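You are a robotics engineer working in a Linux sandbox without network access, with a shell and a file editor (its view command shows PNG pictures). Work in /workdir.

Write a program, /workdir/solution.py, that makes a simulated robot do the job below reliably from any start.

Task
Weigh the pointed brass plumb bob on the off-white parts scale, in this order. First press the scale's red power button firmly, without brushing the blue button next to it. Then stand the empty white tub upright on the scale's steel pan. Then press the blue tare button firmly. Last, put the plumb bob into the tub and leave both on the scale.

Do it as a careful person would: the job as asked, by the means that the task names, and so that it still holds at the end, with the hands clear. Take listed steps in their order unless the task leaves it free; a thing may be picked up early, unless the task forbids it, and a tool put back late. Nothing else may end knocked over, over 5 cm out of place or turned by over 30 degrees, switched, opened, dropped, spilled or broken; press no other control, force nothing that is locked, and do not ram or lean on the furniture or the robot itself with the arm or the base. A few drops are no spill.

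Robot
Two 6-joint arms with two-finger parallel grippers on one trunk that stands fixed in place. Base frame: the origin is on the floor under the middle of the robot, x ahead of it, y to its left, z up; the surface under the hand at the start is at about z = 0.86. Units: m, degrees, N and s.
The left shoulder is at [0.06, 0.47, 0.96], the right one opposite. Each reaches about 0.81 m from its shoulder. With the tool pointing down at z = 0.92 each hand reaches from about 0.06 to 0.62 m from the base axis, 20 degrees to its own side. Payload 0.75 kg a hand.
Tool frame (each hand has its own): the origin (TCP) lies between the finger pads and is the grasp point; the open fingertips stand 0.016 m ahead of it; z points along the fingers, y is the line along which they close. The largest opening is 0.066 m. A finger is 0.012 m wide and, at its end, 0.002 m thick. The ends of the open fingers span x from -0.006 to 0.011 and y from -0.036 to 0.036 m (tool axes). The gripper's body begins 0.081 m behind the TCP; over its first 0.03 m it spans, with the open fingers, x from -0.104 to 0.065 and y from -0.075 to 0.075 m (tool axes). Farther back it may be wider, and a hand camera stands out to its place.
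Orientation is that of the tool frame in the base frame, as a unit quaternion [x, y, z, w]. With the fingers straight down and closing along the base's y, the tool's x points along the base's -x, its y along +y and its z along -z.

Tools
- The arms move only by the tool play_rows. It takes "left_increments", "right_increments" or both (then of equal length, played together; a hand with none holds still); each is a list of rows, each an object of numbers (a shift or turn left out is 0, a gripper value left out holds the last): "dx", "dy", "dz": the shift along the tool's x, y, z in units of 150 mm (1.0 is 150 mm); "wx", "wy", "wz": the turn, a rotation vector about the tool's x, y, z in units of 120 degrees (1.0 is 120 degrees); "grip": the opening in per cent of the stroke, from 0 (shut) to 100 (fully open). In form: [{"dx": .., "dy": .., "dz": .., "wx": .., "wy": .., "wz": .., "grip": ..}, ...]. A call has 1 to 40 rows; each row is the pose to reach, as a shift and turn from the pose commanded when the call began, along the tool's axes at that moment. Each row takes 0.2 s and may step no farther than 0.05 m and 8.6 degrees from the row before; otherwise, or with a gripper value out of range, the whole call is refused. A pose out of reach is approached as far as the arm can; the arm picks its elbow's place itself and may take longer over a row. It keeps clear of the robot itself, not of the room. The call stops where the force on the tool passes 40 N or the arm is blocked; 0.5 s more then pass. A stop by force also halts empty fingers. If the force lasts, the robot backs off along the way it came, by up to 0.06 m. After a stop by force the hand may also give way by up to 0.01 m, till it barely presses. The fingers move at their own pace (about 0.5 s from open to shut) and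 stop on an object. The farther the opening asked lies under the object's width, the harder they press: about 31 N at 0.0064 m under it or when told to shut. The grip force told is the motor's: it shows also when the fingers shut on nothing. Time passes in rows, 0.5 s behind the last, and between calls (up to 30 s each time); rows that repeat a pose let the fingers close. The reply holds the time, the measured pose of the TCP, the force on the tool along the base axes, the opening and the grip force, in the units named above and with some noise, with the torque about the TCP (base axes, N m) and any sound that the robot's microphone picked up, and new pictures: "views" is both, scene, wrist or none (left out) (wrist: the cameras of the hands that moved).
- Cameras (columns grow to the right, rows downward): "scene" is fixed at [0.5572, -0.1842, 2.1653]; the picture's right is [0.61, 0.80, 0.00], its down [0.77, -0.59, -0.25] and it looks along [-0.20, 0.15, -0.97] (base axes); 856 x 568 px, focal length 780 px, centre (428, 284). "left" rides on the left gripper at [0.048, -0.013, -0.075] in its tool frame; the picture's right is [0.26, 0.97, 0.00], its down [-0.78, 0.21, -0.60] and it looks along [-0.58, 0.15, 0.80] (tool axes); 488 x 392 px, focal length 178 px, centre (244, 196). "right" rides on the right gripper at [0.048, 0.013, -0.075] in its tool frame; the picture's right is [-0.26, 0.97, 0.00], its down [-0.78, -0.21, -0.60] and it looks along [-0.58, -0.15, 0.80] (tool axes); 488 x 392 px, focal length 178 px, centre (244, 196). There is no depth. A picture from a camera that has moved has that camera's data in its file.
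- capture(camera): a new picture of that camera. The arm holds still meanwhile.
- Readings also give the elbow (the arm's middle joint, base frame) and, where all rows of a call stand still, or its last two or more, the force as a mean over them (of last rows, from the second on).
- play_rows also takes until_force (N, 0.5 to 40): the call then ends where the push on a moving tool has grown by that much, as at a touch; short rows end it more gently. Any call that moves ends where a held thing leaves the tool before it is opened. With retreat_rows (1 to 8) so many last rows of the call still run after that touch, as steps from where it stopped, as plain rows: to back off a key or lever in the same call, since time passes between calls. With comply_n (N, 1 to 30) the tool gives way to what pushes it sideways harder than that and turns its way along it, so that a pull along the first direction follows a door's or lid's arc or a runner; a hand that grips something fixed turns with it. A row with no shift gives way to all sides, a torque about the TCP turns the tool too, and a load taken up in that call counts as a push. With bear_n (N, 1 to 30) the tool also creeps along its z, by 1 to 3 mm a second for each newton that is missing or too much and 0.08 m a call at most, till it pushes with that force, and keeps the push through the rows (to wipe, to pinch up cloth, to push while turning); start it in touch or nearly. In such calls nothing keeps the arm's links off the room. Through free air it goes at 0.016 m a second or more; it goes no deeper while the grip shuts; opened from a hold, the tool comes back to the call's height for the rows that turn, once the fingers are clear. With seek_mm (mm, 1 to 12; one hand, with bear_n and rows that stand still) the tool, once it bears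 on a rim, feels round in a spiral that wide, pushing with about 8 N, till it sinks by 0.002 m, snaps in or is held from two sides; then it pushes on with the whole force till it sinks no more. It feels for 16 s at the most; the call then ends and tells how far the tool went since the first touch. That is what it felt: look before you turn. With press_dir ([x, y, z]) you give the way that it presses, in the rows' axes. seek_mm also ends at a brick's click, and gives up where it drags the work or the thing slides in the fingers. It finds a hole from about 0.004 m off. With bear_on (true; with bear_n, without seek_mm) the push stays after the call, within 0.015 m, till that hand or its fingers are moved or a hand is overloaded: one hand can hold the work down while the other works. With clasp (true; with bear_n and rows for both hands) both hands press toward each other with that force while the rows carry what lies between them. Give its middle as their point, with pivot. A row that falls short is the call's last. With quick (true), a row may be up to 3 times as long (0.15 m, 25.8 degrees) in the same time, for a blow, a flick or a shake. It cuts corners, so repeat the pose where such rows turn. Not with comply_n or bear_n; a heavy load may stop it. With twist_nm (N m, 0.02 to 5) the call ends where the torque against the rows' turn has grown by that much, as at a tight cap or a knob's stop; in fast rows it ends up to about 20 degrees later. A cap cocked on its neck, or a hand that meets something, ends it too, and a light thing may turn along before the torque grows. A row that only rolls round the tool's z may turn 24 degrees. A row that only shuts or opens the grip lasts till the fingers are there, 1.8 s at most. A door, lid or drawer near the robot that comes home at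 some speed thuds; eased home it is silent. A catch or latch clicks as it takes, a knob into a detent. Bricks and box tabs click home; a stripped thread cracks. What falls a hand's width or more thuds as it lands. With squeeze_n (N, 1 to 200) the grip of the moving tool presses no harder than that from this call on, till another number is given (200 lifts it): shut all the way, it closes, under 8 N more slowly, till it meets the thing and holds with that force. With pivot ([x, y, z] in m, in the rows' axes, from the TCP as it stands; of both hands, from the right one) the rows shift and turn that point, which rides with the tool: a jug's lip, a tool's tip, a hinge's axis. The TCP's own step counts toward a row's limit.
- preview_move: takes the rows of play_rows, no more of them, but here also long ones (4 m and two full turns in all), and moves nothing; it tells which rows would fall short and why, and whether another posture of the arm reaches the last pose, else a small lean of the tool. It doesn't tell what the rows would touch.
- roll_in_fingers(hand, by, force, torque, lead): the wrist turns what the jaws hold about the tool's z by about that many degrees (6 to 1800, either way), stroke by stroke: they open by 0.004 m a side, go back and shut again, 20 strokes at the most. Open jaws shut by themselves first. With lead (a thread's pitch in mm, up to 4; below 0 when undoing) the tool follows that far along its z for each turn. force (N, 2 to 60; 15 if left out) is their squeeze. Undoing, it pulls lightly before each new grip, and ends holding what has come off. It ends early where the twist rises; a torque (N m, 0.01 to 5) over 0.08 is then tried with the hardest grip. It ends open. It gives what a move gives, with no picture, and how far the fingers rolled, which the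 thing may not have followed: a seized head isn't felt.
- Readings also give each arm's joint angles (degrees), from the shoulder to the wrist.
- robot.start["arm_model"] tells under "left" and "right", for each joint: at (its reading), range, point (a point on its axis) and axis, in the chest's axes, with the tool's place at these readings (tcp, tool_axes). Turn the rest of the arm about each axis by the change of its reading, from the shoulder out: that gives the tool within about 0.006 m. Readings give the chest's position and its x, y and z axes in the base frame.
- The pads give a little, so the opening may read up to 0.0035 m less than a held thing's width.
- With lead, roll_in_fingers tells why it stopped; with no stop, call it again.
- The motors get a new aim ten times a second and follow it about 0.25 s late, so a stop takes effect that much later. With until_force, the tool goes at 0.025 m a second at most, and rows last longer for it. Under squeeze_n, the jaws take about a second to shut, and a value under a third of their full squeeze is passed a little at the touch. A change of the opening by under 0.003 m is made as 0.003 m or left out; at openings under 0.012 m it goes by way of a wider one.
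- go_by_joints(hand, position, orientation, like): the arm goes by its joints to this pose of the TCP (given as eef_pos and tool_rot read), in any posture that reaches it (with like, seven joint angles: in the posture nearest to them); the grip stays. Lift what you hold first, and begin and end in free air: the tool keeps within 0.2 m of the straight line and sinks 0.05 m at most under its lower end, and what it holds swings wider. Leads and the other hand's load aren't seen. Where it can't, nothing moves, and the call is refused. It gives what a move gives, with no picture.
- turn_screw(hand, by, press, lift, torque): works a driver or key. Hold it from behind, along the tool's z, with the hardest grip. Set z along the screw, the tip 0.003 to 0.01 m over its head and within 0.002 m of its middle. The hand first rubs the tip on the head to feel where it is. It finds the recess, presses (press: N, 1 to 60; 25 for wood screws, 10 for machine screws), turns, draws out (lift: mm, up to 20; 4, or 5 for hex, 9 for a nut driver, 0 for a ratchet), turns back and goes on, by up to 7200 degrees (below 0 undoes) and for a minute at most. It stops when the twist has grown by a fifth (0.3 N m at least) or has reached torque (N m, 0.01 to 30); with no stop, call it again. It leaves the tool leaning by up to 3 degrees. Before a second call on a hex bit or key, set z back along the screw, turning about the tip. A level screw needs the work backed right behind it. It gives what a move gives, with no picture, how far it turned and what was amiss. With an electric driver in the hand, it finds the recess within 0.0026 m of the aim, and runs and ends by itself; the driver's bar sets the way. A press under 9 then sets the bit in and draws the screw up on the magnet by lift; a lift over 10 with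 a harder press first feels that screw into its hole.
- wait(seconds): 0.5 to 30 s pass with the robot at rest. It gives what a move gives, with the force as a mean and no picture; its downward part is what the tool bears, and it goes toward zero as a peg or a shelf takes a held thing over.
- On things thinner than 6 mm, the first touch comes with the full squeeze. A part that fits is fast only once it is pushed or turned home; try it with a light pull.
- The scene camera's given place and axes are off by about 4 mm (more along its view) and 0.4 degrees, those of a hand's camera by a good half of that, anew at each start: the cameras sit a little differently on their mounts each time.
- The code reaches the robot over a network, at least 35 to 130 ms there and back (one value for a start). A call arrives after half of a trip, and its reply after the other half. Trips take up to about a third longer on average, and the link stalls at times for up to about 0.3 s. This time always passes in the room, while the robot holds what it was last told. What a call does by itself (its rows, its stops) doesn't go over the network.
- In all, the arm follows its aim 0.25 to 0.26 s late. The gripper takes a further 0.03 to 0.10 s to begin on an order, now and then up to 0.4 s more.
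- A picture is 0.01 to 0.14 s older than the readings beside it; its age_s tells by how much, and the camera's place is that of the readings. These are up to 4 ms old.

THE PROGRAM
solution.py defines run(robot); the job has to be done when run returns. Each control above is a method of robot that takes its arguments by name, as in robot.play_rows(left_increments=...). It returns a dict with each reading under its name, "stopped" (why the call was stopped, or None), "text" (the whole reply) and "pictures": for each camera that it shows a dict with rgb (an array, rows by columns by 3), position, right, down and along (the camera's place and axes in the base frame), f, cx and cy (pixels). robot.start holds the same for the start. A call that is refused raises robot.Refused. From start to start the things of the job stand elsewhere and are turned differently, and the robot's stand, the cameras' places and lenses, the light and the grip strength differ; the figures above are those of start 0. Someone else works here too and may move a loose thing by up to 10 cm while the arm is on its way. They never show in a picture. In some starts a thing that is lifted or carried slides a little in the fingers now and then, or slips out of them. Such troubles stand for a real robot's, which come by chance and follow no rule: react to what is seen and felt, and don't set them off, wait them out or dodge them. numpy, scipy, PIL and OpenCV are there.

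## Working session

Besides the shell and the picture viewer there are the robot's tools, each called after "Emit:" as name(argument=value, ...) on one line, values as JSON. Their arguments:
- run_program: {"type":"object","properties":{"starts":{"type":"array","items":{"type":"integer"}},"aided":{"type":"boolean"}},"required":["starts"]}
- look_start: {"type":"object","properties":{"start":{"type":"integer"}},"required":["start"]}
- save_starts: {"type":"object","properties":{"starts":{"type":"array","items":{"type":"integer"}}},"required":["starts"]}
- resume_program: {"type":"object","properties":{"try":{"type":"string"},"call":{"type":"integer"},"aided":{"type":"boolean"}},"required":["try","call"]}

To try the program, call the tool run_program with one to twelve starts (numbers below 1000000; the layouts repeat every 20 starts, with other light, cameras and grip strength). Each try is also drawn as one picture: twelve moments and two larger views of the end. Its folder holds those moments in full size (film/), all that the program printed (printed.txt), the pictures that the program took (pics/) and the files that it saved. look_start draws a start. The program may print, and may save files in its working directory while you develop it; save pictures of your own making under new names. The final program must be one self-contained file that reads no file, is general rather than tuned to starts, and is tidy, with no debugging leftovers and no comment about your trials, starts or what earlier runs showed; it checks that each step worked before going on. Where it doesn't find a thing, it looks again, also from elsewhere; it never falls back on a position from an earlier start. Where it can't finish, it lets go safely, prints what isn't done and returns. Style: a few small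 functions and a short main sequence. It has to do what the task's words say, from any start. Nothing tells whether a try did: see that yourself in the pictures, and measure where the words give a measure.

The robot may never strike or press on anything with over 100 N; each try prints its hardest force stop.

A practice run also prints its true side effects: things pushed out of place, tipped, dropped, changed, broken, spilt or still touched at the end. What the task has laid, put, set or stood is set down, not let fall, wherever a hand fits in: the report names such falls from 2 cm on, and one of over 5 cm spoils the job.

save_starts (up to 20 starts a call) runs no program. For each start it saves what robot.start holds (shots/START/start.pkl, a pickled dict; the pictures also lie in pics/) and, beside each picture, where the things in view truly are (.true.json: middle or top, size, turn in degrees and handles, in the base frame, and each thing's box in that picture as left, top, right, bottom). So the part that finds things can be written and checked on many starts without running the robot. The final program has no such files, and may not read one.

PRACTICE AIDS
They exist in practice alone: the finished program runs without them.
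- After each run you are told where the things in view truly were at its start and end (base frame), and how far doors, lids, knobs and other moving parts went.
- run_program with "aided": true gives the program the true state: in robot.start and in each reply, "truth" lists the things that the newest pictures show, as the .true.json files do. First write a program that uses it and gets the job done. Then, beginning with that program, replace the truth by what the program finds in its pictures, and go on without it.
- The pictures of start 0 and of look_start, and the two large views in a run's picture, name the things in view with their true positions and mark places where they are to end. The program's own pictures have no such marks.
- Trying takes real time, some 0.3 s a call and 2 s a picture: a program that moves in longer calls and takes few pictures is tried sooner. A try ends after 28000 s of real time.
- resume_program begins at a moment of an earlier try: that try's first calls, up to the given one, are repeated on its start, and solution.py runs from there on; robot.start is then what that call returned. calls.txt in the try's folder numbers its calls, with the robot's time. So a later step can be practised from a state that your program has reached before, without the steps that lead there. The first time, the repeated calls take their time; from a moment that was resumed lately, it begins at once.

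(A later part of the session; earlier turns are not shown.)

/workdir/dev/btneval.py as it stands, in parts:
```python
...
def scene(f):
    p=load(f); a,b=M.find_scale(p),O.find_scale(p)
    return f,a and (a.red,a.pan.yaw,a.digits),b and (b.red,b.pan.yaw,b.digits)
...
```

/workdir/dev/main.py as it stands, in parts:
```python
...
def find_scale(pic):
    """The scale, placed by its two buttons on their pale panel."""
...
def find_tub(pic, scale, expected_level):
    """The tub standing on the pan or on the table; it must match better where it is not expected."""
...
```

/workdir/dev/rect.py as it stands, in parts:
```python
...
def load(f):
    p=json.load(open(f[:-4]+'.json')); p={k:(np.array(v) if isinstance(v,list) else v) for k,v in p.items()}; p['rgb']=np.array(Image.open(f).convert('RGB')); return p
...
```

Emit:
run_program(starts=[400,401,402,403,404,405,406,407,408,409])

```text
start 400: the program ran to its end; ended at 164 s after 107 calls; force stops 0; side effects: none; picture: runs/026_start400/film.png
truly, at the start (base frame, m): scale power button middle [0.3, 0.015, 0.908], slid to -0.0 (shut 0.0, open 0.003); weighing tub middle [0.404, -0.182, 0.89], turned -68.0 degrees; scale top [0.435, 0.05, 0.924], turned -90.0 degrees; scale tare button middle [0.3, -0.028, 0.908], slid to -0.0 (shut 0.0, open 0.003); plumb bob middle [0.359, 0.209, 0.885], turned -180.0 degrees; scale pan middle [0.435, 0.05, 0.921], slid to -0.0 (shut -0.002, open 0.01); parts scale middle [0.4, 0.05, 0.882], turned -90.0 degrees; pine offcut middle [0.62, -0.17, 0.879], turned -88.0 degrees
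truly, at the end (base frame, m): scale power button middle [0.3, 0.016, 0.908], slid to -0.0 (shut 0.0, open 0.003); weighing tub middle [0.431, 0.053, 0.953], turned -90.0 degrees; scale top [0.435, 0.05, 0.924], turned -90.0 degrees; scale tare button middle [0.3, -0.027, 0.908], slid to -0.0 (shut 0.0, open 0.003); plumb bob middle [0.441, 0.052, 0.952], turned 97.0 degrees; right cleat screw middle [0.6, 0.71, 0.914], slid to 0.0 (shut 0.0, open 0.02); tags bin middle [0.61, -0.63, 0.88], turned 0.0 degrees; hanging cleat middle [0.6, 0.81, 0.88], turned -90.0 degrees
truly, parts that move: scale power button slides from 0 (shut) to 3 (open) mm: -0 at the start, -0 to 3 on the way, -0 at the end; scale tare button slides from 0 (shut) to 3 (open) mm: -0 at the start, -0 to 3 on the way, -0 at the end; scale pan slides from -2 (shut) to 10 (open) mm: -0 at the start, -0 to 1.7 on the way, 0.4 at the end; right cleat screw slides from 0 (shut) to 20 (open) mm: 0 at the start, 0 to 0 on the way, 0 at the end
Looking again: the bob is not where it was seen
Done: the bob is in the tub on the tared scale.

start 401: the program ran to its end; ended at 149 s after 92 calls; force stops 0; side effects: none; picture: runs/026_start401/film.png
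truly, at the start (base frame, m): scale power button middle [0.3, 0.065, 0.908], slid to -0.0 (shut 0.0, open 0.003); weighing tub middle [0.324, -0.197, 0.89], turned -167.0 degrees; scale top [0.435, 0.1, 0.924], turned -90.0 degrees; scale tare button middle [0.3, 0.022, 0.908], slid to -0.0 (shut 0.0, open 0.003); plumb bob middle [0.382, 0.297, 0.885], turned -139.0 degrees; scale pan middle [0.435, 0.1, 0.921], slid to -0.0 (shut -0.002, open 0.01); parts scale middle [0.4, 0.1, 0.882], turned -90.0 degrees; pine offcut middle [0.62, -0.12, 0.879], turned -88.0 degrees; subfloor sample middle [0.62, -0.23, 0.879], turned -90.0 degrees
truly, at the end (base frame, m): scale power button middle [0.3, 0.065, 0.908], slid to -0.0 (shut 0.0, open 0.003); weighing tub middle [0.424, 0.104, 0.953], turned -166.0 degrees; scale top [0.435, 0.1, 0.924], turned -90.0 degrees; scale tare button middle [0.3, 0.022, 0.908], slid to -0.0 (shut 0.0, open 0.003); plumb bob middle [0.427, 0.106, 0.952], turned 143.0 degrees; index card middle [0.58, -0.75, 0.861], turned -90.0 degrees; tags bin middle [0.61, -0.58, 0.88], turned 0.0 degrees
truly, parts that move: scale power button slides from 0 (shut) to 3 (open) mm: -0 at the start, -0 to 3 on the way, -0 at the end; scale tare button slides from 0 (shut) to 3 (open) mm: -0 at the start, -0 to 3 on the way, -0 at the end; scale pan slides from -2 (shut) to 10 (open) mm: -0 at the start, -0 to 1.4 on the way, 0.4 at the end
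Done: the bob is in the tub on the tared scale.

start 402: the program ran to its end; ended at 200 s after 126 calls; force stops 0; side effects: none; picture: runs/026_start402/film.png
truly, at the start (base frame, m): scale power button middle [0.25, 0.065, 0.908], slid to -0.0 (shut 0.0, open 0.003); weighing tub middle [0.347, -0.269, 0.89], turned -39.0 degrees; scale top [0.385, 0.1, 0.924], turned -90.0 degrees; scale tare button middle [0.25, 0.022, 0.908], slid to -0.0 (shut 0.0, open 0.003); plumb bob middle [0.331, 0.382, 0.885], turned 122.0 degrees; scale pan middle [0.385, 0.1, 0.921], slid to -0.0 (shut -0.002, open 0.01); parts scale middle [0.35, 0.1, 0.882], turned -90.0 degrees; pine offcut middle [0.57, -0.12, 0.879], turned -88.0 degrees; subfloor sample middle [0.57, -0.23, 0.879], turned -90.0 degrees; filled panel middle [0.615, 0.11, 0.869], turned -90.0 degrees
truly, at the end (base frame, m): scale power button middle [0.25, 0.065, 0.908], slid to -0.0 (shut 0.0, open 0.003); weighing tub middle [0.385, 0.106, 0.954], turned -82.0 degrees; scale top [0.385, 0.1, 0.924], turned -90.0 degrees; scale tare button middle [0.25, 0.022, 0.908], slid to -0.0 (shut 0.0, open 0.003); plumb bob middle [0.388, 0.095, 0.942], turned -171.0 degrees; index card middle [0.53, -0.75, 0.861], turned -90.0 degrees; tags bin middle [0.56, -0.58, 0.88], turned 0.0 degrees; marked drawer front middle [0.55, 0.48, 0.869], turned -88.0 degrees
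truly, parts that move: scale power button slides from 0 (shut) to 3 (open) mm: -0 at the start, -0 to 3 on the way, -0 at the end; scale tare button slides from 0 (shut) to 3 (open) mm: -0 at the start, -0 to 3 on the way, -0 at the end; scale pan slides from -2 (shut) to 10 (open) mm: -0 at the start, -0 to 1.2 on the way, 0.4 at the end; right cleat screw slides from 0 (shut) to 20 (open) mm: 0 at the start, 0 to 0 on the way, 0 at the end
Looking again: stopped in row 7 (left hand): the held thing left the tool; the commanded pose is now the measured one
Looking again: the bob is not where it was seen
Done: the bob is in the tub on the tared scale.

start 403: the program ran to its end; ended at 144 s after 93 calls; force stops 0; side effects: none; picture: runs/026_start403/film.png
truly, at the start (base frame, m): scale power button middle [0.25, 0.015, 0.908], slid to -0.0 (shut 0.0, open 0.003); weighing tub middle [0.349, -0.266, 0.89], turned 31.0 degrees; scale top [0.385, 0.05, 0.924], turned -90.0 degrees; scale tare button middle [0.25, -0.028, 0.908], slid to -0.0 (shut 0.0, open 0.003); plumb bob middle [0.271, 0.291, 0.885], turned 21.0 degrees; scale pan middle [0.385, 0.05, 0.921], slid to -0.0 (shut -0.002, open 0.01); parts scale middle [0.35, 0.05, 0.882], turned -90.0 degrees; pine offcut middle [0.57, -0.17, 0.879], turned -88.0 degrees; subfloor sample middle [0.57, -0.28, 0.879], turned -90.0 degrees; filled panel middle [0.615, 0.06, 0.869], turned -90.0 degrees
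truly, at the end (base frame, m): scale power button middle [0.25, 0.015, 0.908], slid to -0.0 (shut 0.0, open 0.003); weighing tub middle [0.389, 0.05, 0.953], turned -4.0 degrees; scale top [0.385, 0.05, 0.924], turned -90.0 degrees; scale tare button middle [0.25, -0.028, 0.908], slid to -0.0 (shut 0.0, open 0.003); plumb bob middle [0.391, 0.048, 0.952], turned -78.0 degrees; tags bin middle [0.56, -0.63, 0.88], turned 0.0 degrees; brass bar pull middle [0.58, -0.504, 0.869], turned -1.0 degrees; brass bar pull middle [0.58, -0.458, 0.869], turned 0.0 degrees; pulls bin middle [0.58, -0.46, 0.887], turned 0.0 degrees
truly, parts that move: scale power button slides from 0 (shut) to 3 (open) mm: -0 at the start, -0 to 3 on the way, -0 at the end; scale tare button slides from 0 (shut) to 3 (open) mm: -0 at the start, -0 to 3 on the way, -0 at the end; scale pan slides from -2 (shut) to 10 (open) mm: -0 at the start, -0 to 1.3 on the way, 0.4 at the end
Done: the bob is in the tub on the tared scale.

start 404: the program ran to its end; ended at 141 s after 93 calls; force stops 0; side effects: none; picture: runs/026_start404/film.png
truly, at the start (base frame, m): scale power button middle [0.25, -0.035, 0.908], slid to -0.0 (shut 0.0, open 0.003); weighing tub middle [0.299, -0.187, 0.89], turned -179.0 degrees; scale top [0.385, 0.0, 0.924], turned -90.0 degrees; scale tare button middle [0.25, -0.078, 0.908], slid to -0.0 (shut 0.0, open 0.003); plumb bob middle [0.424, 0.324, 0.885], turned 180.0 degrees; scale pan middle [0.385, 0.0, 0.921], slid to -0.0 (shut -0.002, open 0.01); parts scale middle [0.35, 0.0, 0.882], turned -90.0 degrees; pine offcut middle [0.57, -0.22, 0.879], turned -88.0 degrees; subfloor sample middle [0.57, -0.33, 0.879], turned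 -90.0 degrees; filled panel middle [0.615, 0.01, 0.869], turned -90.0 degrees
truly, at the end (base frame, m): scale power button middle [0.25, -0.034, 0.908], slid to -0.0 (shut 0.0, open 0.003); weighing tub middle [0.392, 0.002, 0.953], turned 176.0 degrees; scale top [0.385, 0.0, 0.924], turned -90.0 degrees; scale tare button middle [0.25, -0.077, 0.908], slid to -0.0 (shut 0.0, open 0.003); plumb bob middle [0.396, -0.002, 0.952], turned 97.0 degrees; tags bin middle [0.56, -0.68, 0.88], turned 0.0 degrees; brass bar pull middle [0.58, -0.554, 0.869], turned -1.0 degrees; pulls bin middle [0.58, -0.51, 0.887], turned 0.0 degrees; brass bar pull middle [0.58, -0.508, 0.869], turned 0.0 degrees
truly, parts that move: scale power button slides from 0 (shut) to 3 (open) mm: -0 at the start, -0 to 3 on the way, -0 at the end; scale tare button slides from 0 (shut) to 3 (open) mm: -0 at the start, -0 to 3 on the way, -0 at the end; scale pan slides from -2 (shut) to 10 (open) mm: -0 at the start, -0 to 1.8 on the way, 0.4 at the end; green screw gun bit turns from 0 (shut) to 360 (open) degrees: -0 at the start, -0 to -0 on the way, -0 at the end; cordless drill bit turns from 0 (shut) to 360 (open) degrees: 0 at the start, 0 to 0 on the way, 0 at the end; right cleat screw slides from 0 (shut) to 20 (open) mm: 0 at the start, 0 to 0 on the way, 0 at the end; pack d release button turns from 0 (shut) to 12 (open) degrees: -0 at the start, -0 to -0 on the way, -0 at the end; green screw gun trigger slides from 0 (shut) to 9 (open) mm: -0 at the start, -0 to -0 on the way, -0 at the end
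Done: the bob is in the tub on the tared scale.

start 405: the program ran to its end; ended at 142 s after 92 calls; force stops 0; side effects: none; picture: runs/026_start405/film.png
truly, at the start (base frame, m): scale power button middle [0.3, 0.015, 0.908], slid to -0.0 (shut 0.0, open 0.003); weighing tub middle [0.357, -0.314, 0.89], turned -90.0 degrees; scale top [0.435, 0.05, 0.924], turned -90.0 degrees; scale tare button middle [0.3, -0.028, 0.908], slid to -0.0 (shut 0.0, open 0.003); plumb bob middle [0.342, 0.256, 0.885], turned 106.0 degrees; scale pan middle [0.435, 0.05, 0.921], slid to -0.0 (shut -0.002, open 0.01); parts scale middle [0.4, 0.05, 0.882], turned -90.0 degrees; pine offcut middle [0.62, -0.17, 0.879], turned -88.0 degrees
truly, at the end (base frame, m): scale power button middle [0.3, 0.016, 0.908], slid to -0.0 (shut 0.0, open 0.003); weighing tub middle [0.441, 0.051, 0.953], turned -93.0 degrees; scale top [0.435, 0.05, 0.924], turned -90.0 degrees; scale tare button middle [0.3, -0.027, 0.908], slid to -0.0 (shut 0.0, open 0.003); plumb bob middle [0.44, 0.054, 0.952], turned 13.0 degrees; tags bin middle [0.61, -0.63, 0.88], turned 0.0 degrees; index card middle [0.58, -0.8, 0.861], turned -90.0 degrees
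truly, parts that move: scale power button slides from 0 (shut) to 3 (open) mm: -0 at the start, -0 to 3 on the way, -0 at the end; scale tare button slides from 0 (shut) to 3 (open) mm: -0 at the start, -0 to 3 on the way, -0 at the end; scale pan slides from -2 (shut) to 10 (open) mm: -0 at the start, -0 to 2.1 on the way, 0.4 at the end
Done: the bob is in the tub on the tared scale.

start 406: the program ran to its end; ended at 901 s after 549 calls; force stops 0; side effects: none; picture: runs/026_start406/film.png
truly, at the start (base frame, m): scale power button middle [0.3, -0.035, 0.908], slid to -0.0 (shut 0.0, open 0.003); weighing tub middle [0.383, -0.301, 0.89], turned -169.0 degrees; scale top [0.435, 0.0, 0.924], turned -90.0 degrees; scale tare button middle [0.3, -0.078, 0.908], slid to -0.0 (shut 0.0, open 0.003); plumb bob middle [0.269, 0.267, 0.885], turned -136.0 degrees; scale pan middle [0.435, 0.0, 0.921], slid to -0.0 (shut -0.002, open 0.01); parts scale middle [0.4, 0.0, 0.882], turned -90.0 degrees; marked drawer front middle [0.6, 0.38, 0.869], turned -88.0 degrees; pine offcut middle [0.62, -0.22, 0.879], turned -88.0 degrees; hanging cleat middle [0.6, 0.76, 0.88], turned -90.0 degrees; subfloor sample middle [0.62, -0.33, 0.879], turned -90.0 degrees; scrap backer board middle [0.75, 0.47, 0.869], turned -89.0 degrees; cordless drill bit middle [0.822, 0.52, 1.065], turned to 0.0 degrees (shut 0.0, open 360.0)
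truly, at the end (base frame, m): scale power button middle [0.302, -0.031, 0.908], slid to -0.0 (shut 0.0, open 0.003); weighing tub middle [0.433, -0.005, 0.953], turned -163.0 degrees; scale top [0.437, 0.003, 0.924], turned -90.0 degrees; scale tare button middle [0.301, -0.074, 0.908], slid to -0.0 (shut 0.0, open 0.003); plumb bob middle [0.438, -0.003, 0.952], turned 154.0 degrees; hanging cleat middle [0.6, 0.76, 0.88], turned -90.0 degrees; tags bin middle [0.61, -0.68, 0.88], turned 0.0 degrees
truly, parts that move: scale power button slides from 0 (shut) to 3 (open) mm: -0 at the start, -0 to 3 on the way, -0 at the end; scale tare button slides from 0 (shut) to 3 (open) mm: -0 at the start, -0 to 3 on the way, -0 at the end; scale pan slides from -2 (shut) to 10 (open) mm: -0 at the start, -0 to 1.6 on the way, 0.4 at the end; cordless drill bit turns from 0 (shut) to 360 (open) degrees: 0 at the start, 0 to 0 on the way, 0 at the end; green screw gun bit turns from 0 (shut) to 360 (open) degrees: -0 at the start, -0 to -0 on the way, -0 at the end; right cleat screw slides from 0 (shut) to 20 (open) mm: 0 at the start, 0 to 0 on the way, 0 at the end; middle cleat screw slides from 0 (shut) to 20 (open) mm: 0 at the start, 0 to 0 on the way, 0 at the end; left cleat screw slides from 0 (shut) to 20 (open) mm: 0 at the start, 0 to 0 on the way, 0 at the end
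Looking again: the tub is not where it was seen
Looking again: the tub is not where it was seen
Looking again: the tub is not where it was seen
Looking again: the bob is neither on the bench nor weighing on the scale
Looking again: the bob is not where it was seen
Looking again: the tub is not where it was seen
Looking again: the tub is not where it was seen
Looking again: the bob is not where it was seen
Looking again: the bob is neither on the bench nor weighing on the scale
Not done: put the bob into the tub.

start 407: the program ran to its end; ended at 157 s after 95 calls; force stops 0; side effects: none; picture: runs/026_start407/film.png
truly, at the start (base frame, m): scale power button middle [0.25, 0.015, 0.908], slid to -0.0 (shut 0.0, open 0.003); weighing tub middle [0.252, -0.262, 0.89], turned -1.0 degrees; scale top [0.385, 0.05, 0.924], turned -90.0 degrees; scale tare button middle [0.25, -0.028, 0.908], slid to -0.0 (shut 0.0, open 0.003); plumb bob middle [0.377, 0.268, 0.885], turned 43.0 degrees; scale pan middle [0.385, 0.05, 0.921], slid to -0.0 (shut -0.002, open 0.01); parts scale middle [0.35, 0.05, 0.882], turned -90.0 degrees; pine offcut middle [0.57, -0.17, 0.879], turned -88.0 degrees; subfloor sample middle [0.57, -0.28, 0.879], turned -90.0 degrees; filled panel middle [0.615, 0.06, 0.869], turned -90.0 degrees; brass bar pull middle [0.58, -0.412, 0.869], turned 0.0 degrees
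truly, at the end (base frame, m): scale power button middle [0.25, 0.015, 0.908], slid to -0.0 (shut 0.0, open 0.003); weighing tub middle [0.378, 0.052, 0.953], turned 5.0 degrees; scale top [0.385, 0.05, 0.924], turned -90.0 degrees; scale tare button middle [0.25, -0.028, 0.908], slid to -0.0 (shut 0.0, open 0.003); plumb bob middle [0.378, 0.053, 0.952], turned -40.0 degrees; tags bin middle [0.56, -0.63, 0.88], turned 0.0 degrees; brass bar pull middle [0.58, -0.504, 0.869], turned -1.0 degrees; marked drawer front middle [0.55, 0.43, 0.869], turned -88.0 degrees; brass bar pull middle [0.58, -0.458, 0.869], turned 0.0 degrees; pulls bin middle [0.58, -0.46, 0.887], turned 0.0 degrees
truly, parts that move: scale power button slides from 0 (shut) to 3 (open) mm: -0 at the start, -0 to 3 on the way, -0 at the end; scale tare button slides from 0 (shut) to 3 (open) mm: -0 at the start, -0 to 3 on the way, -0 at the end; scale pan slides from -2 (shut) to 10 (open) mm: -0 at the start, -0 to 1.5 on the way, 0.4 at the end
Done: the bob is in the tub on the tared scale.

start 408: the program ran to its end; ended at 148 s after 94 calls; force stops 0; side effects: none; picture: runs/026_start408/film.png
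truly, at the start (base frame, m): scale power button middle [0.35, 0.015, 0.908], slid to -0.0 (shut 0.0, open 0.003); weighing tub middle [0.46, -0.253, 0.89], turned 70.0 degrees; scale top [0.485, 0.05, 0.924], turned -90.0 degrees; scale tare button middle [0.35, -0.028, 0.908], slid to -0.0 (shut 0.0, open 0.003); plumb bob middle [0.448, 0.3, 0.885], turned -172.0 degrees; scale pan middle [0.485, 0.05, 0.921], slid to -0.0 (shut -0.002, open 0.01); parts scale middle [0.45, 0.05, 0.882], turned -90.0 degrees; pine offcut middle [0.67, -0.17, 0.879], turned -88.0 degrees; subfloor sample middle [0.67, -0.28, 0.879], turned -90.0 degrees
truly, at the end (base frame, m): scale power button middle [0.35, 0.015, 0.908], slid to -0.0 (shut 0.0, open 0.003); weighing tub middle [0.474, 0.05, 0.953], turned 103.0 degrees; scale top [0.485, 0.05, 0.924], turned -90.0 degrees; scale tare button middle [0.35, -0.028, 0.908], slid to -0.0 (shut 0.0, open 0.003); plumb bob middle [0.48, 0.053, 0.952], turned 121.0 degrees
truly, parts that move: scale power button slides from 0 (shut) to 3 (open) mm: -0 at the start, -0 to 3 on the way, -0 at the end; scale tare button slides from 0 (shut) to 3 (open) mm: -0 at the start, -0 to 3 on the way, -0 at the end; scale pan slides from -2 (shut) to 10 (open) mm: -0 at the start, -0 to 1.7 on the way, 0.4 at the end
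Done: the bob is in the tub on the tared scale.

start 409: the program ran to its end; ended at 154 s after 103 calls; force stops 0; side effects: none; picture: runs/026_start409/film.png
truly, at the start (base frame, m): scale power button middle [0.4, -0.035, 0.908], slid to -0.0 (shut 0.0, open 0.003); weighing tub middle [0.414, -0.352, 0.89], turned -4.0 degrees; scale top [0.535, 0.0, 0.924], turned -90.0 degrees; scale tare button middle [0.4, -0.078, 0.908], slid to -0.0 (shut 0.0, open 0.003); plumb bob middle [0.556, 0.283, 0.885], turned -159.0 degrees; parts scale middle [0.5, 0.0, 0.882], turned -90.0 degrees; scale pan middle [0.535, 0.0, 0.921], slid to -0.0 (shut -0.002, open 0.01)
truly, at the end (base frame, m): scale power button middle [0.4, -0.035, 0.908], slid to -0.0 (shut 0.0, open 0.003); weighing tub middle [0.523, -0.003, 0.953], turned 28.0 degrees; scale top [0.535, 0.0, 0.924], turned -90.0 degrees; scale tare button middle [0.4, -0.078, 0.908], slid to -0.0 (shut 0.0, open 0.003); plumb bob middle [0.523, -0.002, 0.952], turned 144.0 degrees
truly, parts that move: scale power button slides from 0 (shut) to 3 (open) mm: -0 at the start, -0 to 3 on the way, -0 at the end; scale tare button slides from 0 (shut) to 3 (open) mm: -0 at the start, -0 to 3 on the way, -0 at the end; scale pan slides from -2 (shut) to 10 (open) mm: -0 at the start, -0 to 1.7 on the way, 0.4 at the end; green screw gun bit turns from 0 (shut) to 360 (open) degrees: -0 at the start, -0 to -0 on the way, -0 at the end; cordless drill bit turns from 0 (shut) to 360 (open) degrees: 0 at the start, 0 to 0 on the way, 0 at the end; right cleat screw slides from 0 (shut) to 20 (open) mm: 0 at the start, 0 to 0 on the way, 0 at the end; pack d release button turns from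 0 (shut) to 12 (open) degrees: -0 at the start, -0 to -0 on the way, -0 at the end; green screw gun trigger slides from 0 (shut) to 9 (open) mm: -0 at the start, -0 to -0 on the way, -0 at the end
Looking again: the tub is not where it was seen
Done: the bob is in the tub on the tared scale.
```

View /workdir/runs/026_start406/film.png

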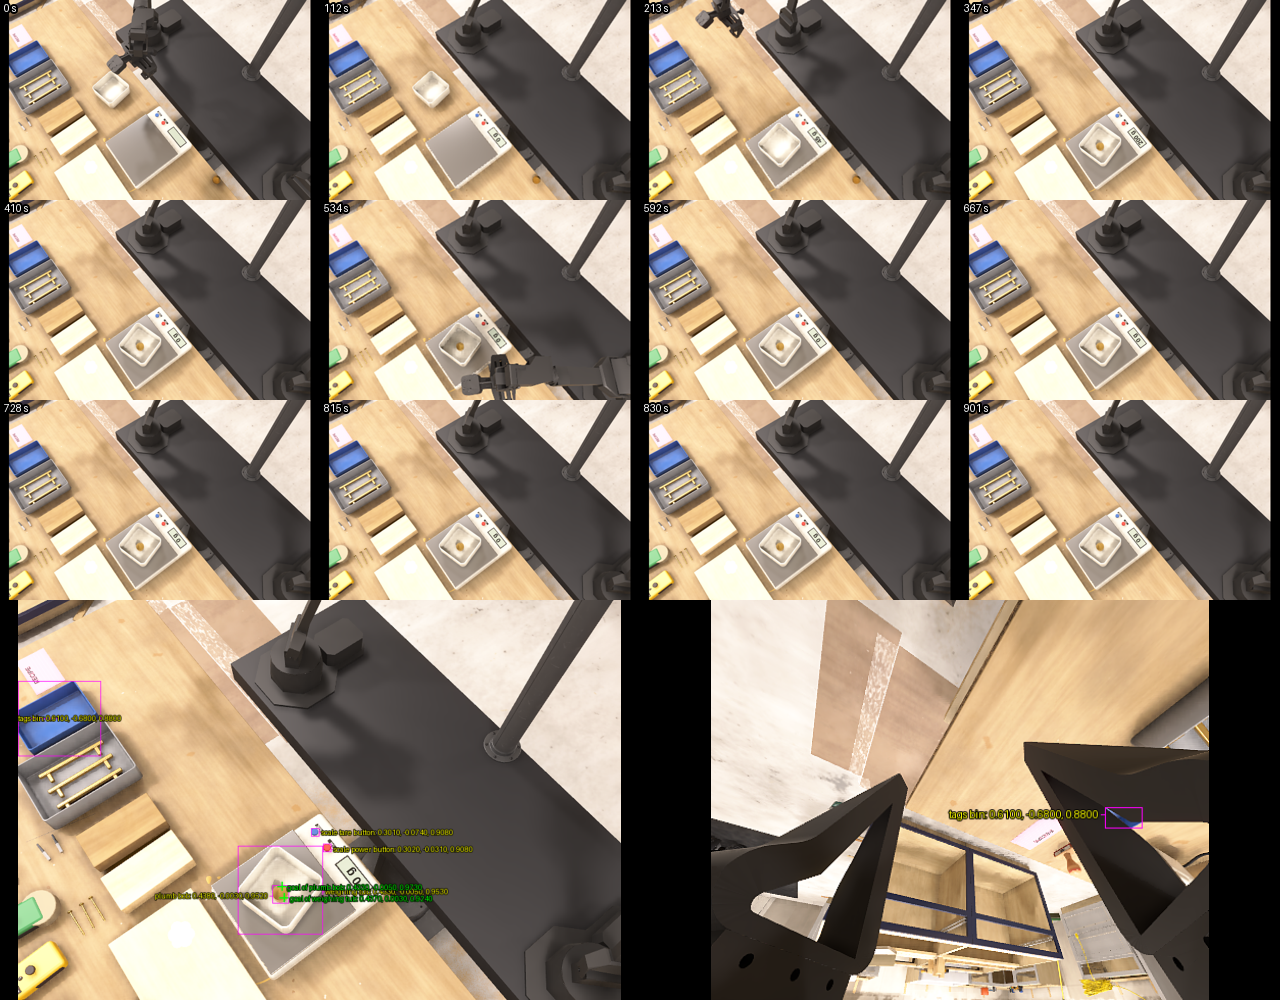

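```bash
cd /workdir/runs/026_start406 && ls; ls pics | grep png | tr '\n' ' '; head -c 1500 calls.txt
```

```text
calls.txt
film
film.png
pics
printed.txt
solution.py
000_left.png 000_right.png 000_scene.png 006_scene.png 010_right.png 012_right.png 014_right.png 023_scene.png 024_scene.png 025_scene.png 029_right.png 031_right.png 038_left.png 044_right.png 051_left.png 053_left.png 056_left.png 062_right.png 069_right.png 071_right.png 076_scene.png 077_scene.png 078_scene.png 082_right.png 088_left.png 091_left.png 097_right.png 103_right.png 105_right.png 108_right.png 113_scene.png 114_scene.png 115_scene.png 118_right.png 121_right.png 127_right.png 129_right.png 131_right.png 151_scene.png 152_scene.png 153_scene.png 156_right.png 162_right.png 164_right.png 166_right.png 181_scene.png 182_scene.png 183_scene.png 186_right.png 192_right.png 194_right.png 196_right.png 204_scene.png 205_scene.png 206_scene.png 209_right.png 212_scene.png 215_left.png 217_left.png 219_left.png 221_left.png 231_left.png 233_left.png 248_scene.png 249_scene.png 250_scene.png 253_right.png 255_right.png 261_right.png 263_right.png 267_scene.png 268_scene.png 269_scene.png 272_right.png 277_right.png 279_right.png 282_right.png 289_scene.png 290_scene.png 291_scene.png 294_left.png 297_scene.png 298_scene.png 301_left.png 303_left.png 308_right.png 310_right.png 316_left.png 321_right.png 326_left.png 328_left.png 331_left.png 336_right.png 341_left.png 344_scene.png 345_scene.png 346_scene.png 349_left.png 352_scene.png 353_scene.png 356_left.png 361_right.png 366_left.png 368_left.png 371_left.png 376_right.png 381_left.png 386_right.png 392_left.png 394_left.png 399_right.png 401_right.png 406_scene.png 407_scene.png 408_scene.png 411_left.png 416_right.png 421_left.png 423_left.png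 429_right.png 434_left.png 439_right.png 444_right.png 446_right.png 451_scene.png 452_scene.png 453_scene.png 456_right.png 458_right.png 463_right.png 465_right.png 469_scene.png 470_scene.png 471_scene.png 474_left.png 479_right.png 481_right.png 483_right.png 490_scene.png 491_scene.png 492_scene.png 495_left.png 498_scene.png 499_scene.png 502_left.png 507_right.png 509_right.png 511_right.png 516_left.png 521_right.png 527_left.png 529_left.png 534_right.png 536_right.png 540_scene.png 541_scene.png 542_scene.png 545_left.png 548_scene.png 549_scene.png 552_left.png 557_right.png 562_left.png 564_left.png 566_left.png 571_right.png 576_left.png 582_right.png 584_right.png 589_left.png 591_left.png 1 1.0 s play_rows
2 2.9 s play_rows
3 4.9 s play_rows
4 6.9 s play_rows
5 6.9 s capture
6 9.0 s play_rows
7 12.6 s play_rows
8 12.6 s capture
9 13.7 s play_rows
10 13.7 s capture
11 14.5 s play_rows
12 14.5 s capture
13 15.5 s play_rows
14 19.1 s play_rows
15 21.2 s play_rows
16 22.2 s play_rows
17 24.9 s play_rows
18 26.9 s play_rows
19 27.0 s capture
20 27.1 s capture
21 29.3 s capture
22 33.3 s play_rows
23 36.1 s play_rows
24 36.2 s capture
25 39.2 s play_rows
26 39.3 s capture
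27 42.9 s play_rows
28 44.9 s play_rows
29 47.0 s play_rows
30 49.0 s play_rows
31 49.0 s capture
32 52.6 s play_rows
33 54.6 s play_rows
34 56.6 s play_rows
35 57.8 s play_rows
36 57.8 s capture
37 59.8 s play_rows
38 61.8 s play_rows
39 63.7 s play_rows
40 64.9 s play_rows
41 64.9 s capture
42 67.1 s play_rows
43 67.1 s capture
44 70.8 s play_rows
45 70.9 s capture
46 75.2 s play_rows
47 77.1 s play_rows
48 79.1 s play_rows
49 80.5 s play_rows
50 80.5 s capture
51 82.6 s play_rows
52 84.7 s play_rows
53 86.6 s play_rows
54 88.8 s play_rows
55 88.9 s capture
56 90.8 s play_rows
57 90.9 s capture
58 92.9 s play_rows
59 94.8 s play_rows
60 96.8 s play_rows
61 96.8 s capture
62 97.0 s capture
63 99.1 s capture
64 103.2 s play_rows
65 106.2 s play_rows
66 106.3 s capture
67 110.5 s play_rows
68 112.5 s play_rows
69 114.5 s play_rows
70 117.2 s play_rows
71 117.3 s capture
72 120.1 s play_rows
73 120.2 s capture
74 124.8 s play_rows
75 126.7 s play_rows
76 128.7 s play_rows
77 129.9 s play_rows
78 130.
```

```bash
cd /workdir && cat dev/rect.py | head -30; cat dev/tubeval.py; cat dev/mont.py; cat > dev/replay406.py <<'E'
import sys,glob; sys.path.insert(0,'dev')
import numpy as np, cv2
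from rect import load
import main as M
np.set_printoptions(precision=3,suppress=True,linewidth=200)
fr=M.fit_rim
def f(pic,poses):
    r=fr(pic,poses); print('     fit',r[0],round(r[1],2)); return r
M.fit_rim=f
d='runs/026_start406/pics/'
sc=None
for p in sorted(glob.glob(d+'*scene.png'))[1:30]:
    pic=load(p); s=M.find_scale(pic)
    print(p[-13:], s and (s.red, s.digits), 'sat',(pic['rgb'].min(2)>250).mean().round(3))
    if s:
        n=int(p[-13:-10])
        print('   ->',M.find_tub(pic,s,M.PAN_Z if n>140 else M.TABLE))
E
python3 dev/replay406.py
```

```text
import json, numpy as np, cv2
from PIL import Image
def load(f):
    p=json.load(open(f[:-4]+'.json')); p={k:(np.array(v) if isinstance(v,list) else v) for k,v in p.items()}; p['rgb']=np.array(Image.open(f).convert('RGB')); return p
def proj(p,P):
    d=np.asarray(P)-p['position']; z=d@p['along']
    return np.stack([p['cx']+p['f']*(d@p['right'])/z,p['cy']+p['f']*(d@p['down'])/z],-1)
def top(p,x0,x1,y0,y1,z,res):
    X,Y=np.meshgrid(np.arange(x1,x0,-res),np.arange(y1,y0,-res),indexing='ij')
    uv=proj(p,np.stack([X,Y,X*0+z],-1)).astype(np.float32)-0.5
    return cv2.remap(p['rgb'],uv[...,0],uv[...,1],cv2.INTER_CUBIC)
import sys,pickle,collections; sys.path.insert(0,'dev')
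import main as M, numpy as np, cv2
from multiprocessing import Pool
cv2.setNumThreads(1)
S=pickle.load(open('dev/tubset.pkl','rb'))
def variant(mix,soft,w):
    def pale_lines(pic):
        _,g,b=M.log_colours(pic); grey,pale=(g+b)/2,M.paleness(pic)
        grid=np.dstack(np.meshgrid(np.arange(grey.shape[1]),np.arange(grey.shape[0]))).astype(np.float32)
        sink=(grid-[pic['cx'],pic['cy']])/pic['f']*pic['along'][2]-[pic['right'][2],pic['down'][2]]
        maps=[]
        for angle in np.arange(8)*22.5:
            along,across=M.towards(angle)[:2],M.towards(angle+90)[:2]
            line=sum(M.lookup(grey,grid+k*along) for k in (-3,-1.5,0,1.5,3))/5
            wall=np.sign(sink@across)[...,None]*across
            ridge=0
            for width in w if pic['position'][2]<1.46 else (2,):
                ridge=np.maximum(ridge,np.minimum(*[line-M.lookup(line,grid+k*across) for k in (width,-width)]))
            step=np.maximum(line-M.lookup(line,grid+2*wall),0)
            step=step/(step+soft)*M.lookup(pale,grid+3*wall); ridge=ridge/(ridge+.025)
            maps.append((pale*(mix*step+(1-mix)*ridge if mix<=1 else np.maximum(ridge,step*(mix-1)))).astype(np.float32))
        return maps
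    return pale_lines
def one(i):
    g,name,pic,sc,p=S[i]; out=[]; f0=M.fit_rim; pl=M.pale_lines; L=pl(pic); M.pale_lines=lambda _:L
    def fr(a,b): r=f0(a,b); out.append(r); return r
    M.fit_rim=fr
    if g.startswith(('scene','survey')): M.find_tub(pic,sc,0)
    else:
        for k in (0.015,0.06,0.09):
            a=M.rng.uniform(0,7); M.refind_tub(pic,p+np.r_[np.cos(a)*k,np.sin(a)*k,0,0,0,0])
    M.fit_rim=f0; M.pale_lines=pl
    ok=lambda q:M.apart(q,p)<(.035 if g.startswith('survey') else .02) and abs((q[3]-p[3]+45)%90-45)<9 and abs(q[2]-p[2])<.025
    return g,name,max([m for q,m in out if ok(q)],default=0),max([m for q,m in out if not ok(q)],default=0)
def report(groups=None):
    with Pool(2) as P: R=P.map(one,[i for i,x in enumerate(S) if not groups or x[0] in groups])
    for g in sorted({r[0] for r in R}):
        t=sorted(r[2] for r in R if r[0]==g); f=sorted(((r[3],r[1]) for r in R if r[0]==g),reverse=True)
        z=sum(x==0 for x in t); t=t[z:]
        print(f'  {g:13s} missed {z}/{len(t)+z} true',*['%.2f'%x for x in t[:4]],'med %.2f'%np.median(t or [0]),'false',*['%.2f'%x[0] for x in f[:4]],f[0][1],flush=True)
if __name__=='__main__':
    for a in sys.argv[1:]:
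        print(a)
        if a!='main': M.pale_lines=variant(*eval(a))
        report()
import sys, glob
from PIL import Image, ImageDraw
def mont(files,out,cols=3,scale=1.0):
    ims=[Image.open(f).convert('RGB') for f in files]
    w=int(488*scale);h=int(392*scale)
    W=Image.new('RGB',(w*cols,h*((len(ims)+cols-1)//cols)))
    for i,(im,f) in enumerate(zip(ims,files)):
        k=min(w/im.width,h/im.height); im=im.resize((int(im.width*k),int(im.height*k)),Image.LANCZOS)
        ImageDraw.Draw(im).text((3,3),f.split('/')[-1],fill=(255,0,255))
        W.paste(im,((i%cols)*w,(i//cols)*h))
    W.save(out)
if __name__=='__main__':
    mont(sys.argv[3:],'/workdir/pics/v.png',int(sys.argv[1]),float(sys.argv[2]))
006_scene.png (array([ 0.304, -0.038,  0.909]), None) sat 0.093
     fit [ 0.481  0.055  0.983 90.008  0.468  0.839] 0.35
     fit [ 0.682 -0.485  0.919 90.118  0.555 -0.295] 0.43
   -> None
023_scene.png (array([ 0.305, -0.036,  0.909]), 1) sat 0.093
     fit [ 0.481  0.056  0.985 89.787  0.71   0.051] 0.35
     fit [ 0.682 -0.484  0.92  90.35   0.531 -0.595] 0.44
   -> None
024_scene.png (array([ 0.305, -0.036,  0.909]), 1) sat 0.093
     fit [ 0.481  0.055  0.984 89.871 -0.046  0.289] 0.35
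     fit [ 0.682 -0.501  0.92   0.691  1.022 -2.023] 0.45
   -> None
025_scene.png (array([ 0.305, -0.036,  0.909]), 1) sat 0.093
     fit [ 0.481  0.056  0.984 89.864  1.347 -0.411] 0.36
     fit [ 0.682 -0.486  0.919 89.279  0.72   0.607] 0.43
   -> None
076_scene.png (array([ 0.305, -0.036,  0.909]), 1) sat 0.093
     fit [ 0.481  0.055  0.984 89.895 -0.386  0.573] 0.34
     fit [ 0.682 -0.501  0.919  0.677  1.151 -2.036] 0.45
   -> None
077_scene.png (array([ 0.305, -0.036,  0.909]), 1) sat 0.093
     fit [ 0.481  0.055  0.984 -0.032 -0.371 -0.271] 0.35
     fit [ 0.682 -0.501  0.92   0.699  0.326 -1.685] 0.44
   -> None
078_scene.png (array([ 0.305, -0.036,  0.909]), 1) sat 0.093
     fit [ 0.481  0.056  0.984 89.839  0.438 -0.014] 0.35
     fit [ 0.682 -0.484  0.92  90.314  0.612 -0.588] 0.44
   -> None
113_scene.png (array([ 0.305, -0.036,  0.909]), 1) sat 0.092
     fit [ 0.481  0.056  0.985 89.836  0.37   0.012] 0.34
     fit [ 0.683 -0.485  0.919 90.236  0.53  -0.409] 0.43
   -> None
114_scene.png (array([ 0.305, -0.036,  0.909]), 1) sat 0.093
     fit [ 0.481  0.056  0.985 89.843  0.167  0.69 ] 0.34
     fit [ 0.682 -0.5    0.921  0.622  1.601 -1.838] 0.46
   -> None
115_scene.png (array([ 0.305, -0.036,  0.909]), 1) sat 0.093
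     fit [ 0.481  0.055  0.984 89.955  0.157 -0.436] 0.35
     fit [ 0.682 -0.501  0.92   0.522  0.577 -1.8  ] 0.44
   -> None
151_scene.png (array([ 0.305, -0.036,  0.909]), 2) sat 0.094
     fit [ 0.441  0.002  0.982 10.202  0.313  0.367] 0.46
     fit [ 0.682 -0.5    0.92  90.69   1.251 -1.932] 0.45
   -> None
152_scene.png (array([ 0.305, -0.036,  0.909]), 2) sat 0.094
     fit [ 0.442  0.002  0.982 10.185  0.943 -0.305] 0.46
     fit [ 0.682 -0.5    0.92  90.667  0.846 -2.084] 0.45
   -> None
153_scene.png (array([ 0.305, -0.036,  0.909]), 2) sat 0.094
     fit [ 0.441  0.001  0.981 10.238 -0.099  0.33 ] 0.46
     fit [ 0.682 -0.501  0.919 90.707  0.637 -1.766] 0.44
   -> None
181_scene.png (array([ 0.305, -0.036,  0.909]), 2) sat 0.094
     fit [ 0.439 -0.007  0.981 17.286  0.32  -0.195] 0.43
     fit [ 0.683 -0.502  0.919 90.855 -2.203  2.026] 0.44
   -> None
182_scene.png (array([ 0.305, -0.036,  0.909]), 2) sat 0.094
     fit [ 0.441  0.002  0.982 16.792  1.031 -0.718] 0.44
     fit [ 0.682 -0.484  0.92  -0.407  0.826  0.286] 0.43
   -> None
183_scene.png (array([ 0.305, -0.036,  0.909]), 2) sat 0.094
     fit [ 0.439 -0.007  0.981 17.238  0.363 -0.696] 0.43
     fit [ 0.682 -0.501  0.92  90.737  1.086 -1.594] 0.44
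   -> None
204_scene.png (array([ 0.305, -0.035,  0.909]), 1) sat 0.094
     fit [ 0.442  0.003  0.982 17.022  2.87  -1.265] 0.45
     fit [ 0.682 -0.501  0.92  90.535  0.885 -1.801] 0.45
   -> None
205_scene.png (array([ 0.305, -0.035,  0.909]), 1) sat 0.094
     fit [ 0.442  0.003  0.982 16.683  2.695 -1.513] 0.45
     fit [ 0.683 -0.503  0.919  0.488 -2.81   2.316] 0.45
   -> None
206_scene.png (array([ 0.305, -0.035,  0.909]), 1) sat 0.094
     fit [ 0.442  0.003  0.982 16.961  3.326 -0.816] 0.46
     fit [ 0.682 -0.501  0.92  90.776  0.824 -2.228] 0.45
   -> None
212_scene.png (array([ 0.305, -0.035,  0.909]), 1) sat 0.094
     fit [ 0.442  0.003  0.982 16.668  2.553 -1.613] 0.45
     fit [ 0.682 -0.5    0.92   0.804  1.198 -2.097] 0.45
   -> None
248_scene.png (array([ 0.305, -0.035,  0.909]), 3) sat 0.091
     fit [ 0.439  0.002  0.983 16.353  0.698 -0.632] 0.47
     fit [ 0.682 -0.502  0.919  1.681 -2.194  0.756] 0.44
   -> None
249_scene.png (array([ 0.305, -0.035,  0.909]), 3) sat 0.091
     fit [ 0.436 -0.007  0.98  16.967 -0.141 -0.399] 0.47
     fit [ 0.682 -0.485  0.92  89.963  0.476 -0.355] 0.43
   -> None
250_scene.png (array([ 0.305, -0.035,  0.909]), 3) sat 0.091
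     fit [ 0.437 -0.007  0.981 16.726 -0.261  0.909] 0.46
     fit [ 0.682 -0.485  0.92  89.246  0.729  0.752] 0.43
   -> None
267_scene.png (array([ 0.305, -0.035,  0.909]), 3) sat 0.091
     fit [ 0.436 -0.007  0.98  16.851 -0.554  0.79 ] 0.47
     fit [ 0.682 -0.501  0.919  0.633  1.174 -1.88 ] 0.45
   -> None
268_scene.png (array([ 0.305, -0.035,  0.909]), 3) sat 0.091
     fit [ 0.436 -0.007  0.981 16.836 -0.074  0.348] 0.46
     fit [ 0.682 -0.503  0.919  1.707 -2.211  0.73 ] 0.44
   -> None
269_scene.png (array([ 0.305, -0.035,  0.909]), 3) sat 0.091
     fit [ 0.437 -0.007  0.98  16.86  -0.208  0.098] 0.47
     fit [ 0.682 -0.5    0.921  0.575  1.162 -1.848] 0.45
   -> None
289_scene.png (array([ 0.305, -0.034,  0.909]), 1) sat 0.091
     fit [ 0.437 -0.006  0.98  16.739  0.111  0.218] 0.48
     fit [ 0.682 -0.5    0.921 90.58   0.798 -1.654] 0.45
   -> None
290_scene.png (array([ 0.306, -0.034,  0.909]), 1) sat 0.091
     fit [ 0.437 -0.007  0.98  16.966  0.313  0.786] 0.47
     fit [ 0.683 -0.502  0.92   0.589 -1.982  1.754] 0.45
   -> None
291_scene.png (array([ 0.306, -0.034,  0.909]), 1) sat 0.091
     fit [ 0.437 -0.006  0.981 16.851  0.181  0.011] 0.47
     fit [ 0.683 -0.485  0.919  0.157  0.495 -0.243] 0.43
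   -> None
```

```bash
cd /workdir && P=runs/026_start406/pics; python3 - <<'E'
import cv2,numpy as np
P='runs/026_start406/pics/'
ims=[cv2.imread(P+n+'_scene.png')[150:560,130:560] for n in ('024','152','205','249')]
cv2.imwrite('pics/v.png',cv2.resize(np.vstack([np.hstack(ims[:2]),np.hstack(ims[2:])]),None,fx=1.4,fy=1.4,interpolation=cv2.INTER_CUBIC))
E
```

```text
(no output)
```

View /workdir/pics/v.png

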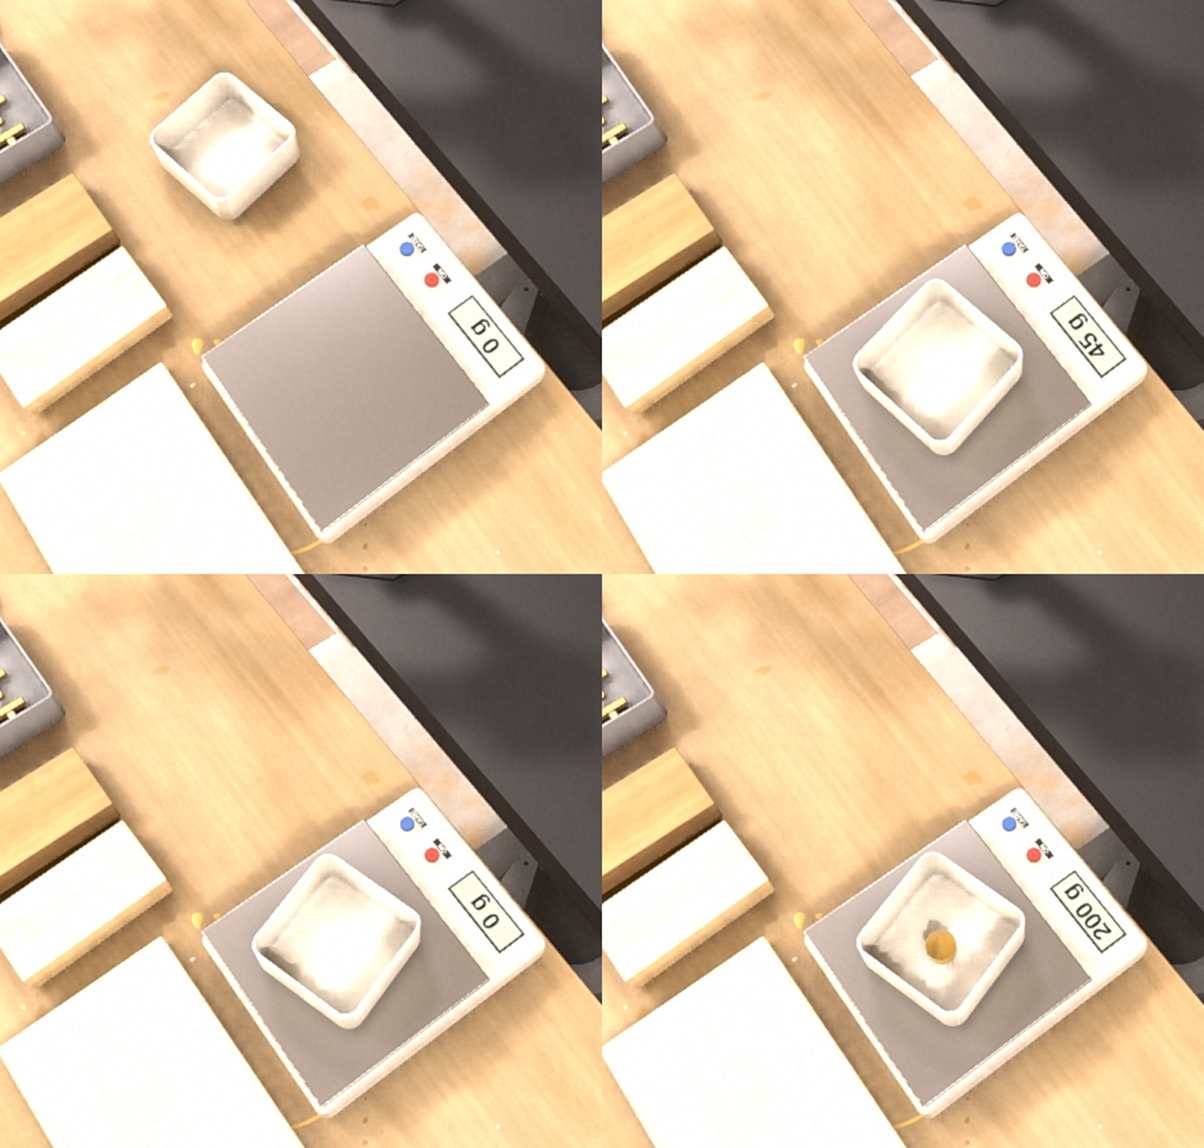

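```bash
cd /workdir && ls shots | wc -l; ls shots | tr '\n' ' '; ls dev; grep -l tubset dev/*.py; cat > dev/replay406b.py <<'E'
import sys,glob; sys.path.insert(0,'dev')
import numpy as np, cv2
from rect import load
import main as M
np.set_printoptions(precision=3,suppress=True,linewidth=200)
fr=M.fit_rim; out=[]
def f(pic,poses):
    r=fr(pic,poses); out.append(f'{r[0][:4]} {r[1]:.2f}'); return r
M.fit_rim=f
d='runs/026_start406/pics/'
s=M.find_scale(load(d+'024_scene.png'))
for n in '029_right 031_right 038_left 044_right 051_left 053_left 056_left 062_right 082_right 088_left 091_left 097_right 103_right 118_right 121_right 156_right 186_right 209_right 253_right 255_right 272_right'.split():
    out.clear(); r=M.find_tub(load(d+n+'.png'),s,M.PAN_Z); print(n,r is not None and r[:3],*out)
E
python3 dev/replay406b.py; P=runs/026_start406/pics; python3 dev/mont.py 3 0.85 $P/029_right.png $P/062_right.png $P/097_right.png $P/121_right.png $P/253_right.png $P/255_right.png
```

```text
80
0 1 10 100 101 102 103 104 105 106 107 108 109 11 110 111 112 113 114 115 116 117 118 119 12 120 121 122 123 124 125 126 127 128 129 13 130 131 132 136 14 148 149 15 16 168 169 17 18 188 189 19 2 20 21 22 23 24 25 26 27 28 29 3 30 31 32 33 34 35 36 37 38 39 4 5 6 7 8 9 bobeval.py
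bobhand.py
btneval.py
btnset.pkl
btnset.py
calib0.py
cast.pkl
cast.py
drop.py
ends.py
exp1.py
exp2.py
exp3.py
exp4.py
fk.py
lcdvis.py
lib.py
main.py
main_v1.py
main_v3.py
main_v4.py
main_v5.py
maxf.py
mont.py
overeval.py
overset.pkl
overset.py
presses.py
rect.py
replay406.py
settles.py
shim.py
show_bob.py
summ.py
t.py
t48.py
t48b.py
tau.py
tbob.py
test_all.py
test_bob.py
test_btn.py
test_lcd.py
test_lcd2.py
test_lcd3.py
test_tub.py
test_tub2.py
tubeval.py
tubset.pkl
tubset.py
vis2.py
vis3.py
vis4.py
vision.py
wrap.py
zs.py
dev/cast.py
dev/tubeval.py
dev/tubset.py
029_right False [ 0.423 -0.059  0.982 88.107] 0.42 [0.552 0.205 0.919 2.355] 0.35
031_right False [ 0.503 -0.086  0.984 79.904] 0.30 [ 0.589 -0.049  0.92  58.66 ] 0.25
038_left False [ 0.335  0.088  0.984 66.061] 0.30 [ 0.242  0.079  0.916 74.424] 0.41
044_right [ 0.369 -0.303  0.92 ] [ 0.37  -0.301  0.916  8.644] 0.66
051_left False [ 0.548  0.439  0.921 84.163] 0.32
053_left False [ 0.638  0.448  0.919 29.705] 0.16
056_left False [ 0.386  0.041  0.981 86.604] 0.42 [ 0.364 -0.274  0.919 12.119] 0.54
062_right [ 0.558 -0.516  0.92 ] [ 0.558 -0.517  0.92  87.557] 0.71
082_right False [ 0.421 -0.06   0.983  0.107] 0.41 [ 0.575 -0.024  0.92   6.89 ] 0.32
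088_left False [ 0.44   0.051  0.981 85.588] 0.35 [ 0.6    0.042  0.92  86.013] 0.25
091_left False [ 0.384  0.039  0.98  86.369] 0.40 [ 0.358 -0.264  0.923  9.795] 0.55
097_right [ 0.369 -0.302  0.92 ] [ 0.37  -0.301  0.917  8.802] 0.66
103_right [ 0.371 -0.303  0.92 ] [ 0.372 -0.303  0.917  8.543] 0.77
118_right False [ 0.421 -0.061  0.983 90.326] 0.41 [ 0.575 -0.025  0.92  82.64 ] 0.36
121_right [ 0.328 -0.263  0.92 ] [ 0.389 -0.101  0.987 87.093] 0.41 [ 0.329 -0.264  0.919 10.734] 0.79
156_right [ 0.424 -0.023  0.984] [ 0.426 -0.022  0.979 10.662] 0.72 [0.554 0.202 0.918 1.693] 0.37
186_right [ 0.423 -0.024  0.984] [ 0.426 -0.021  0.977 16.628] 0.69 [0.553 0.206 0.919 2.65 ] 0.34
209_right [ 0.424 -0.022  0.984] [ 0.426 -0.02   0.979 16.438] 0.71 [0.552 0.205 0.92  2.072] 0.36
253_right False [ 0.423 -0.021  0.977 15.465] 0.51 [0.554 0.206 0.918 2.165] 0.32
255_right [ 0.557 -0.516  0.92 ] [ 0.557 -0.517  0.92  87.482] 0.68
272_right [ 0.421 -0.023  0.984] [ 0.423 -0.021  0.977 16.098] 0.71 [0.553 0.205 0.919 2.773] 0.34
```

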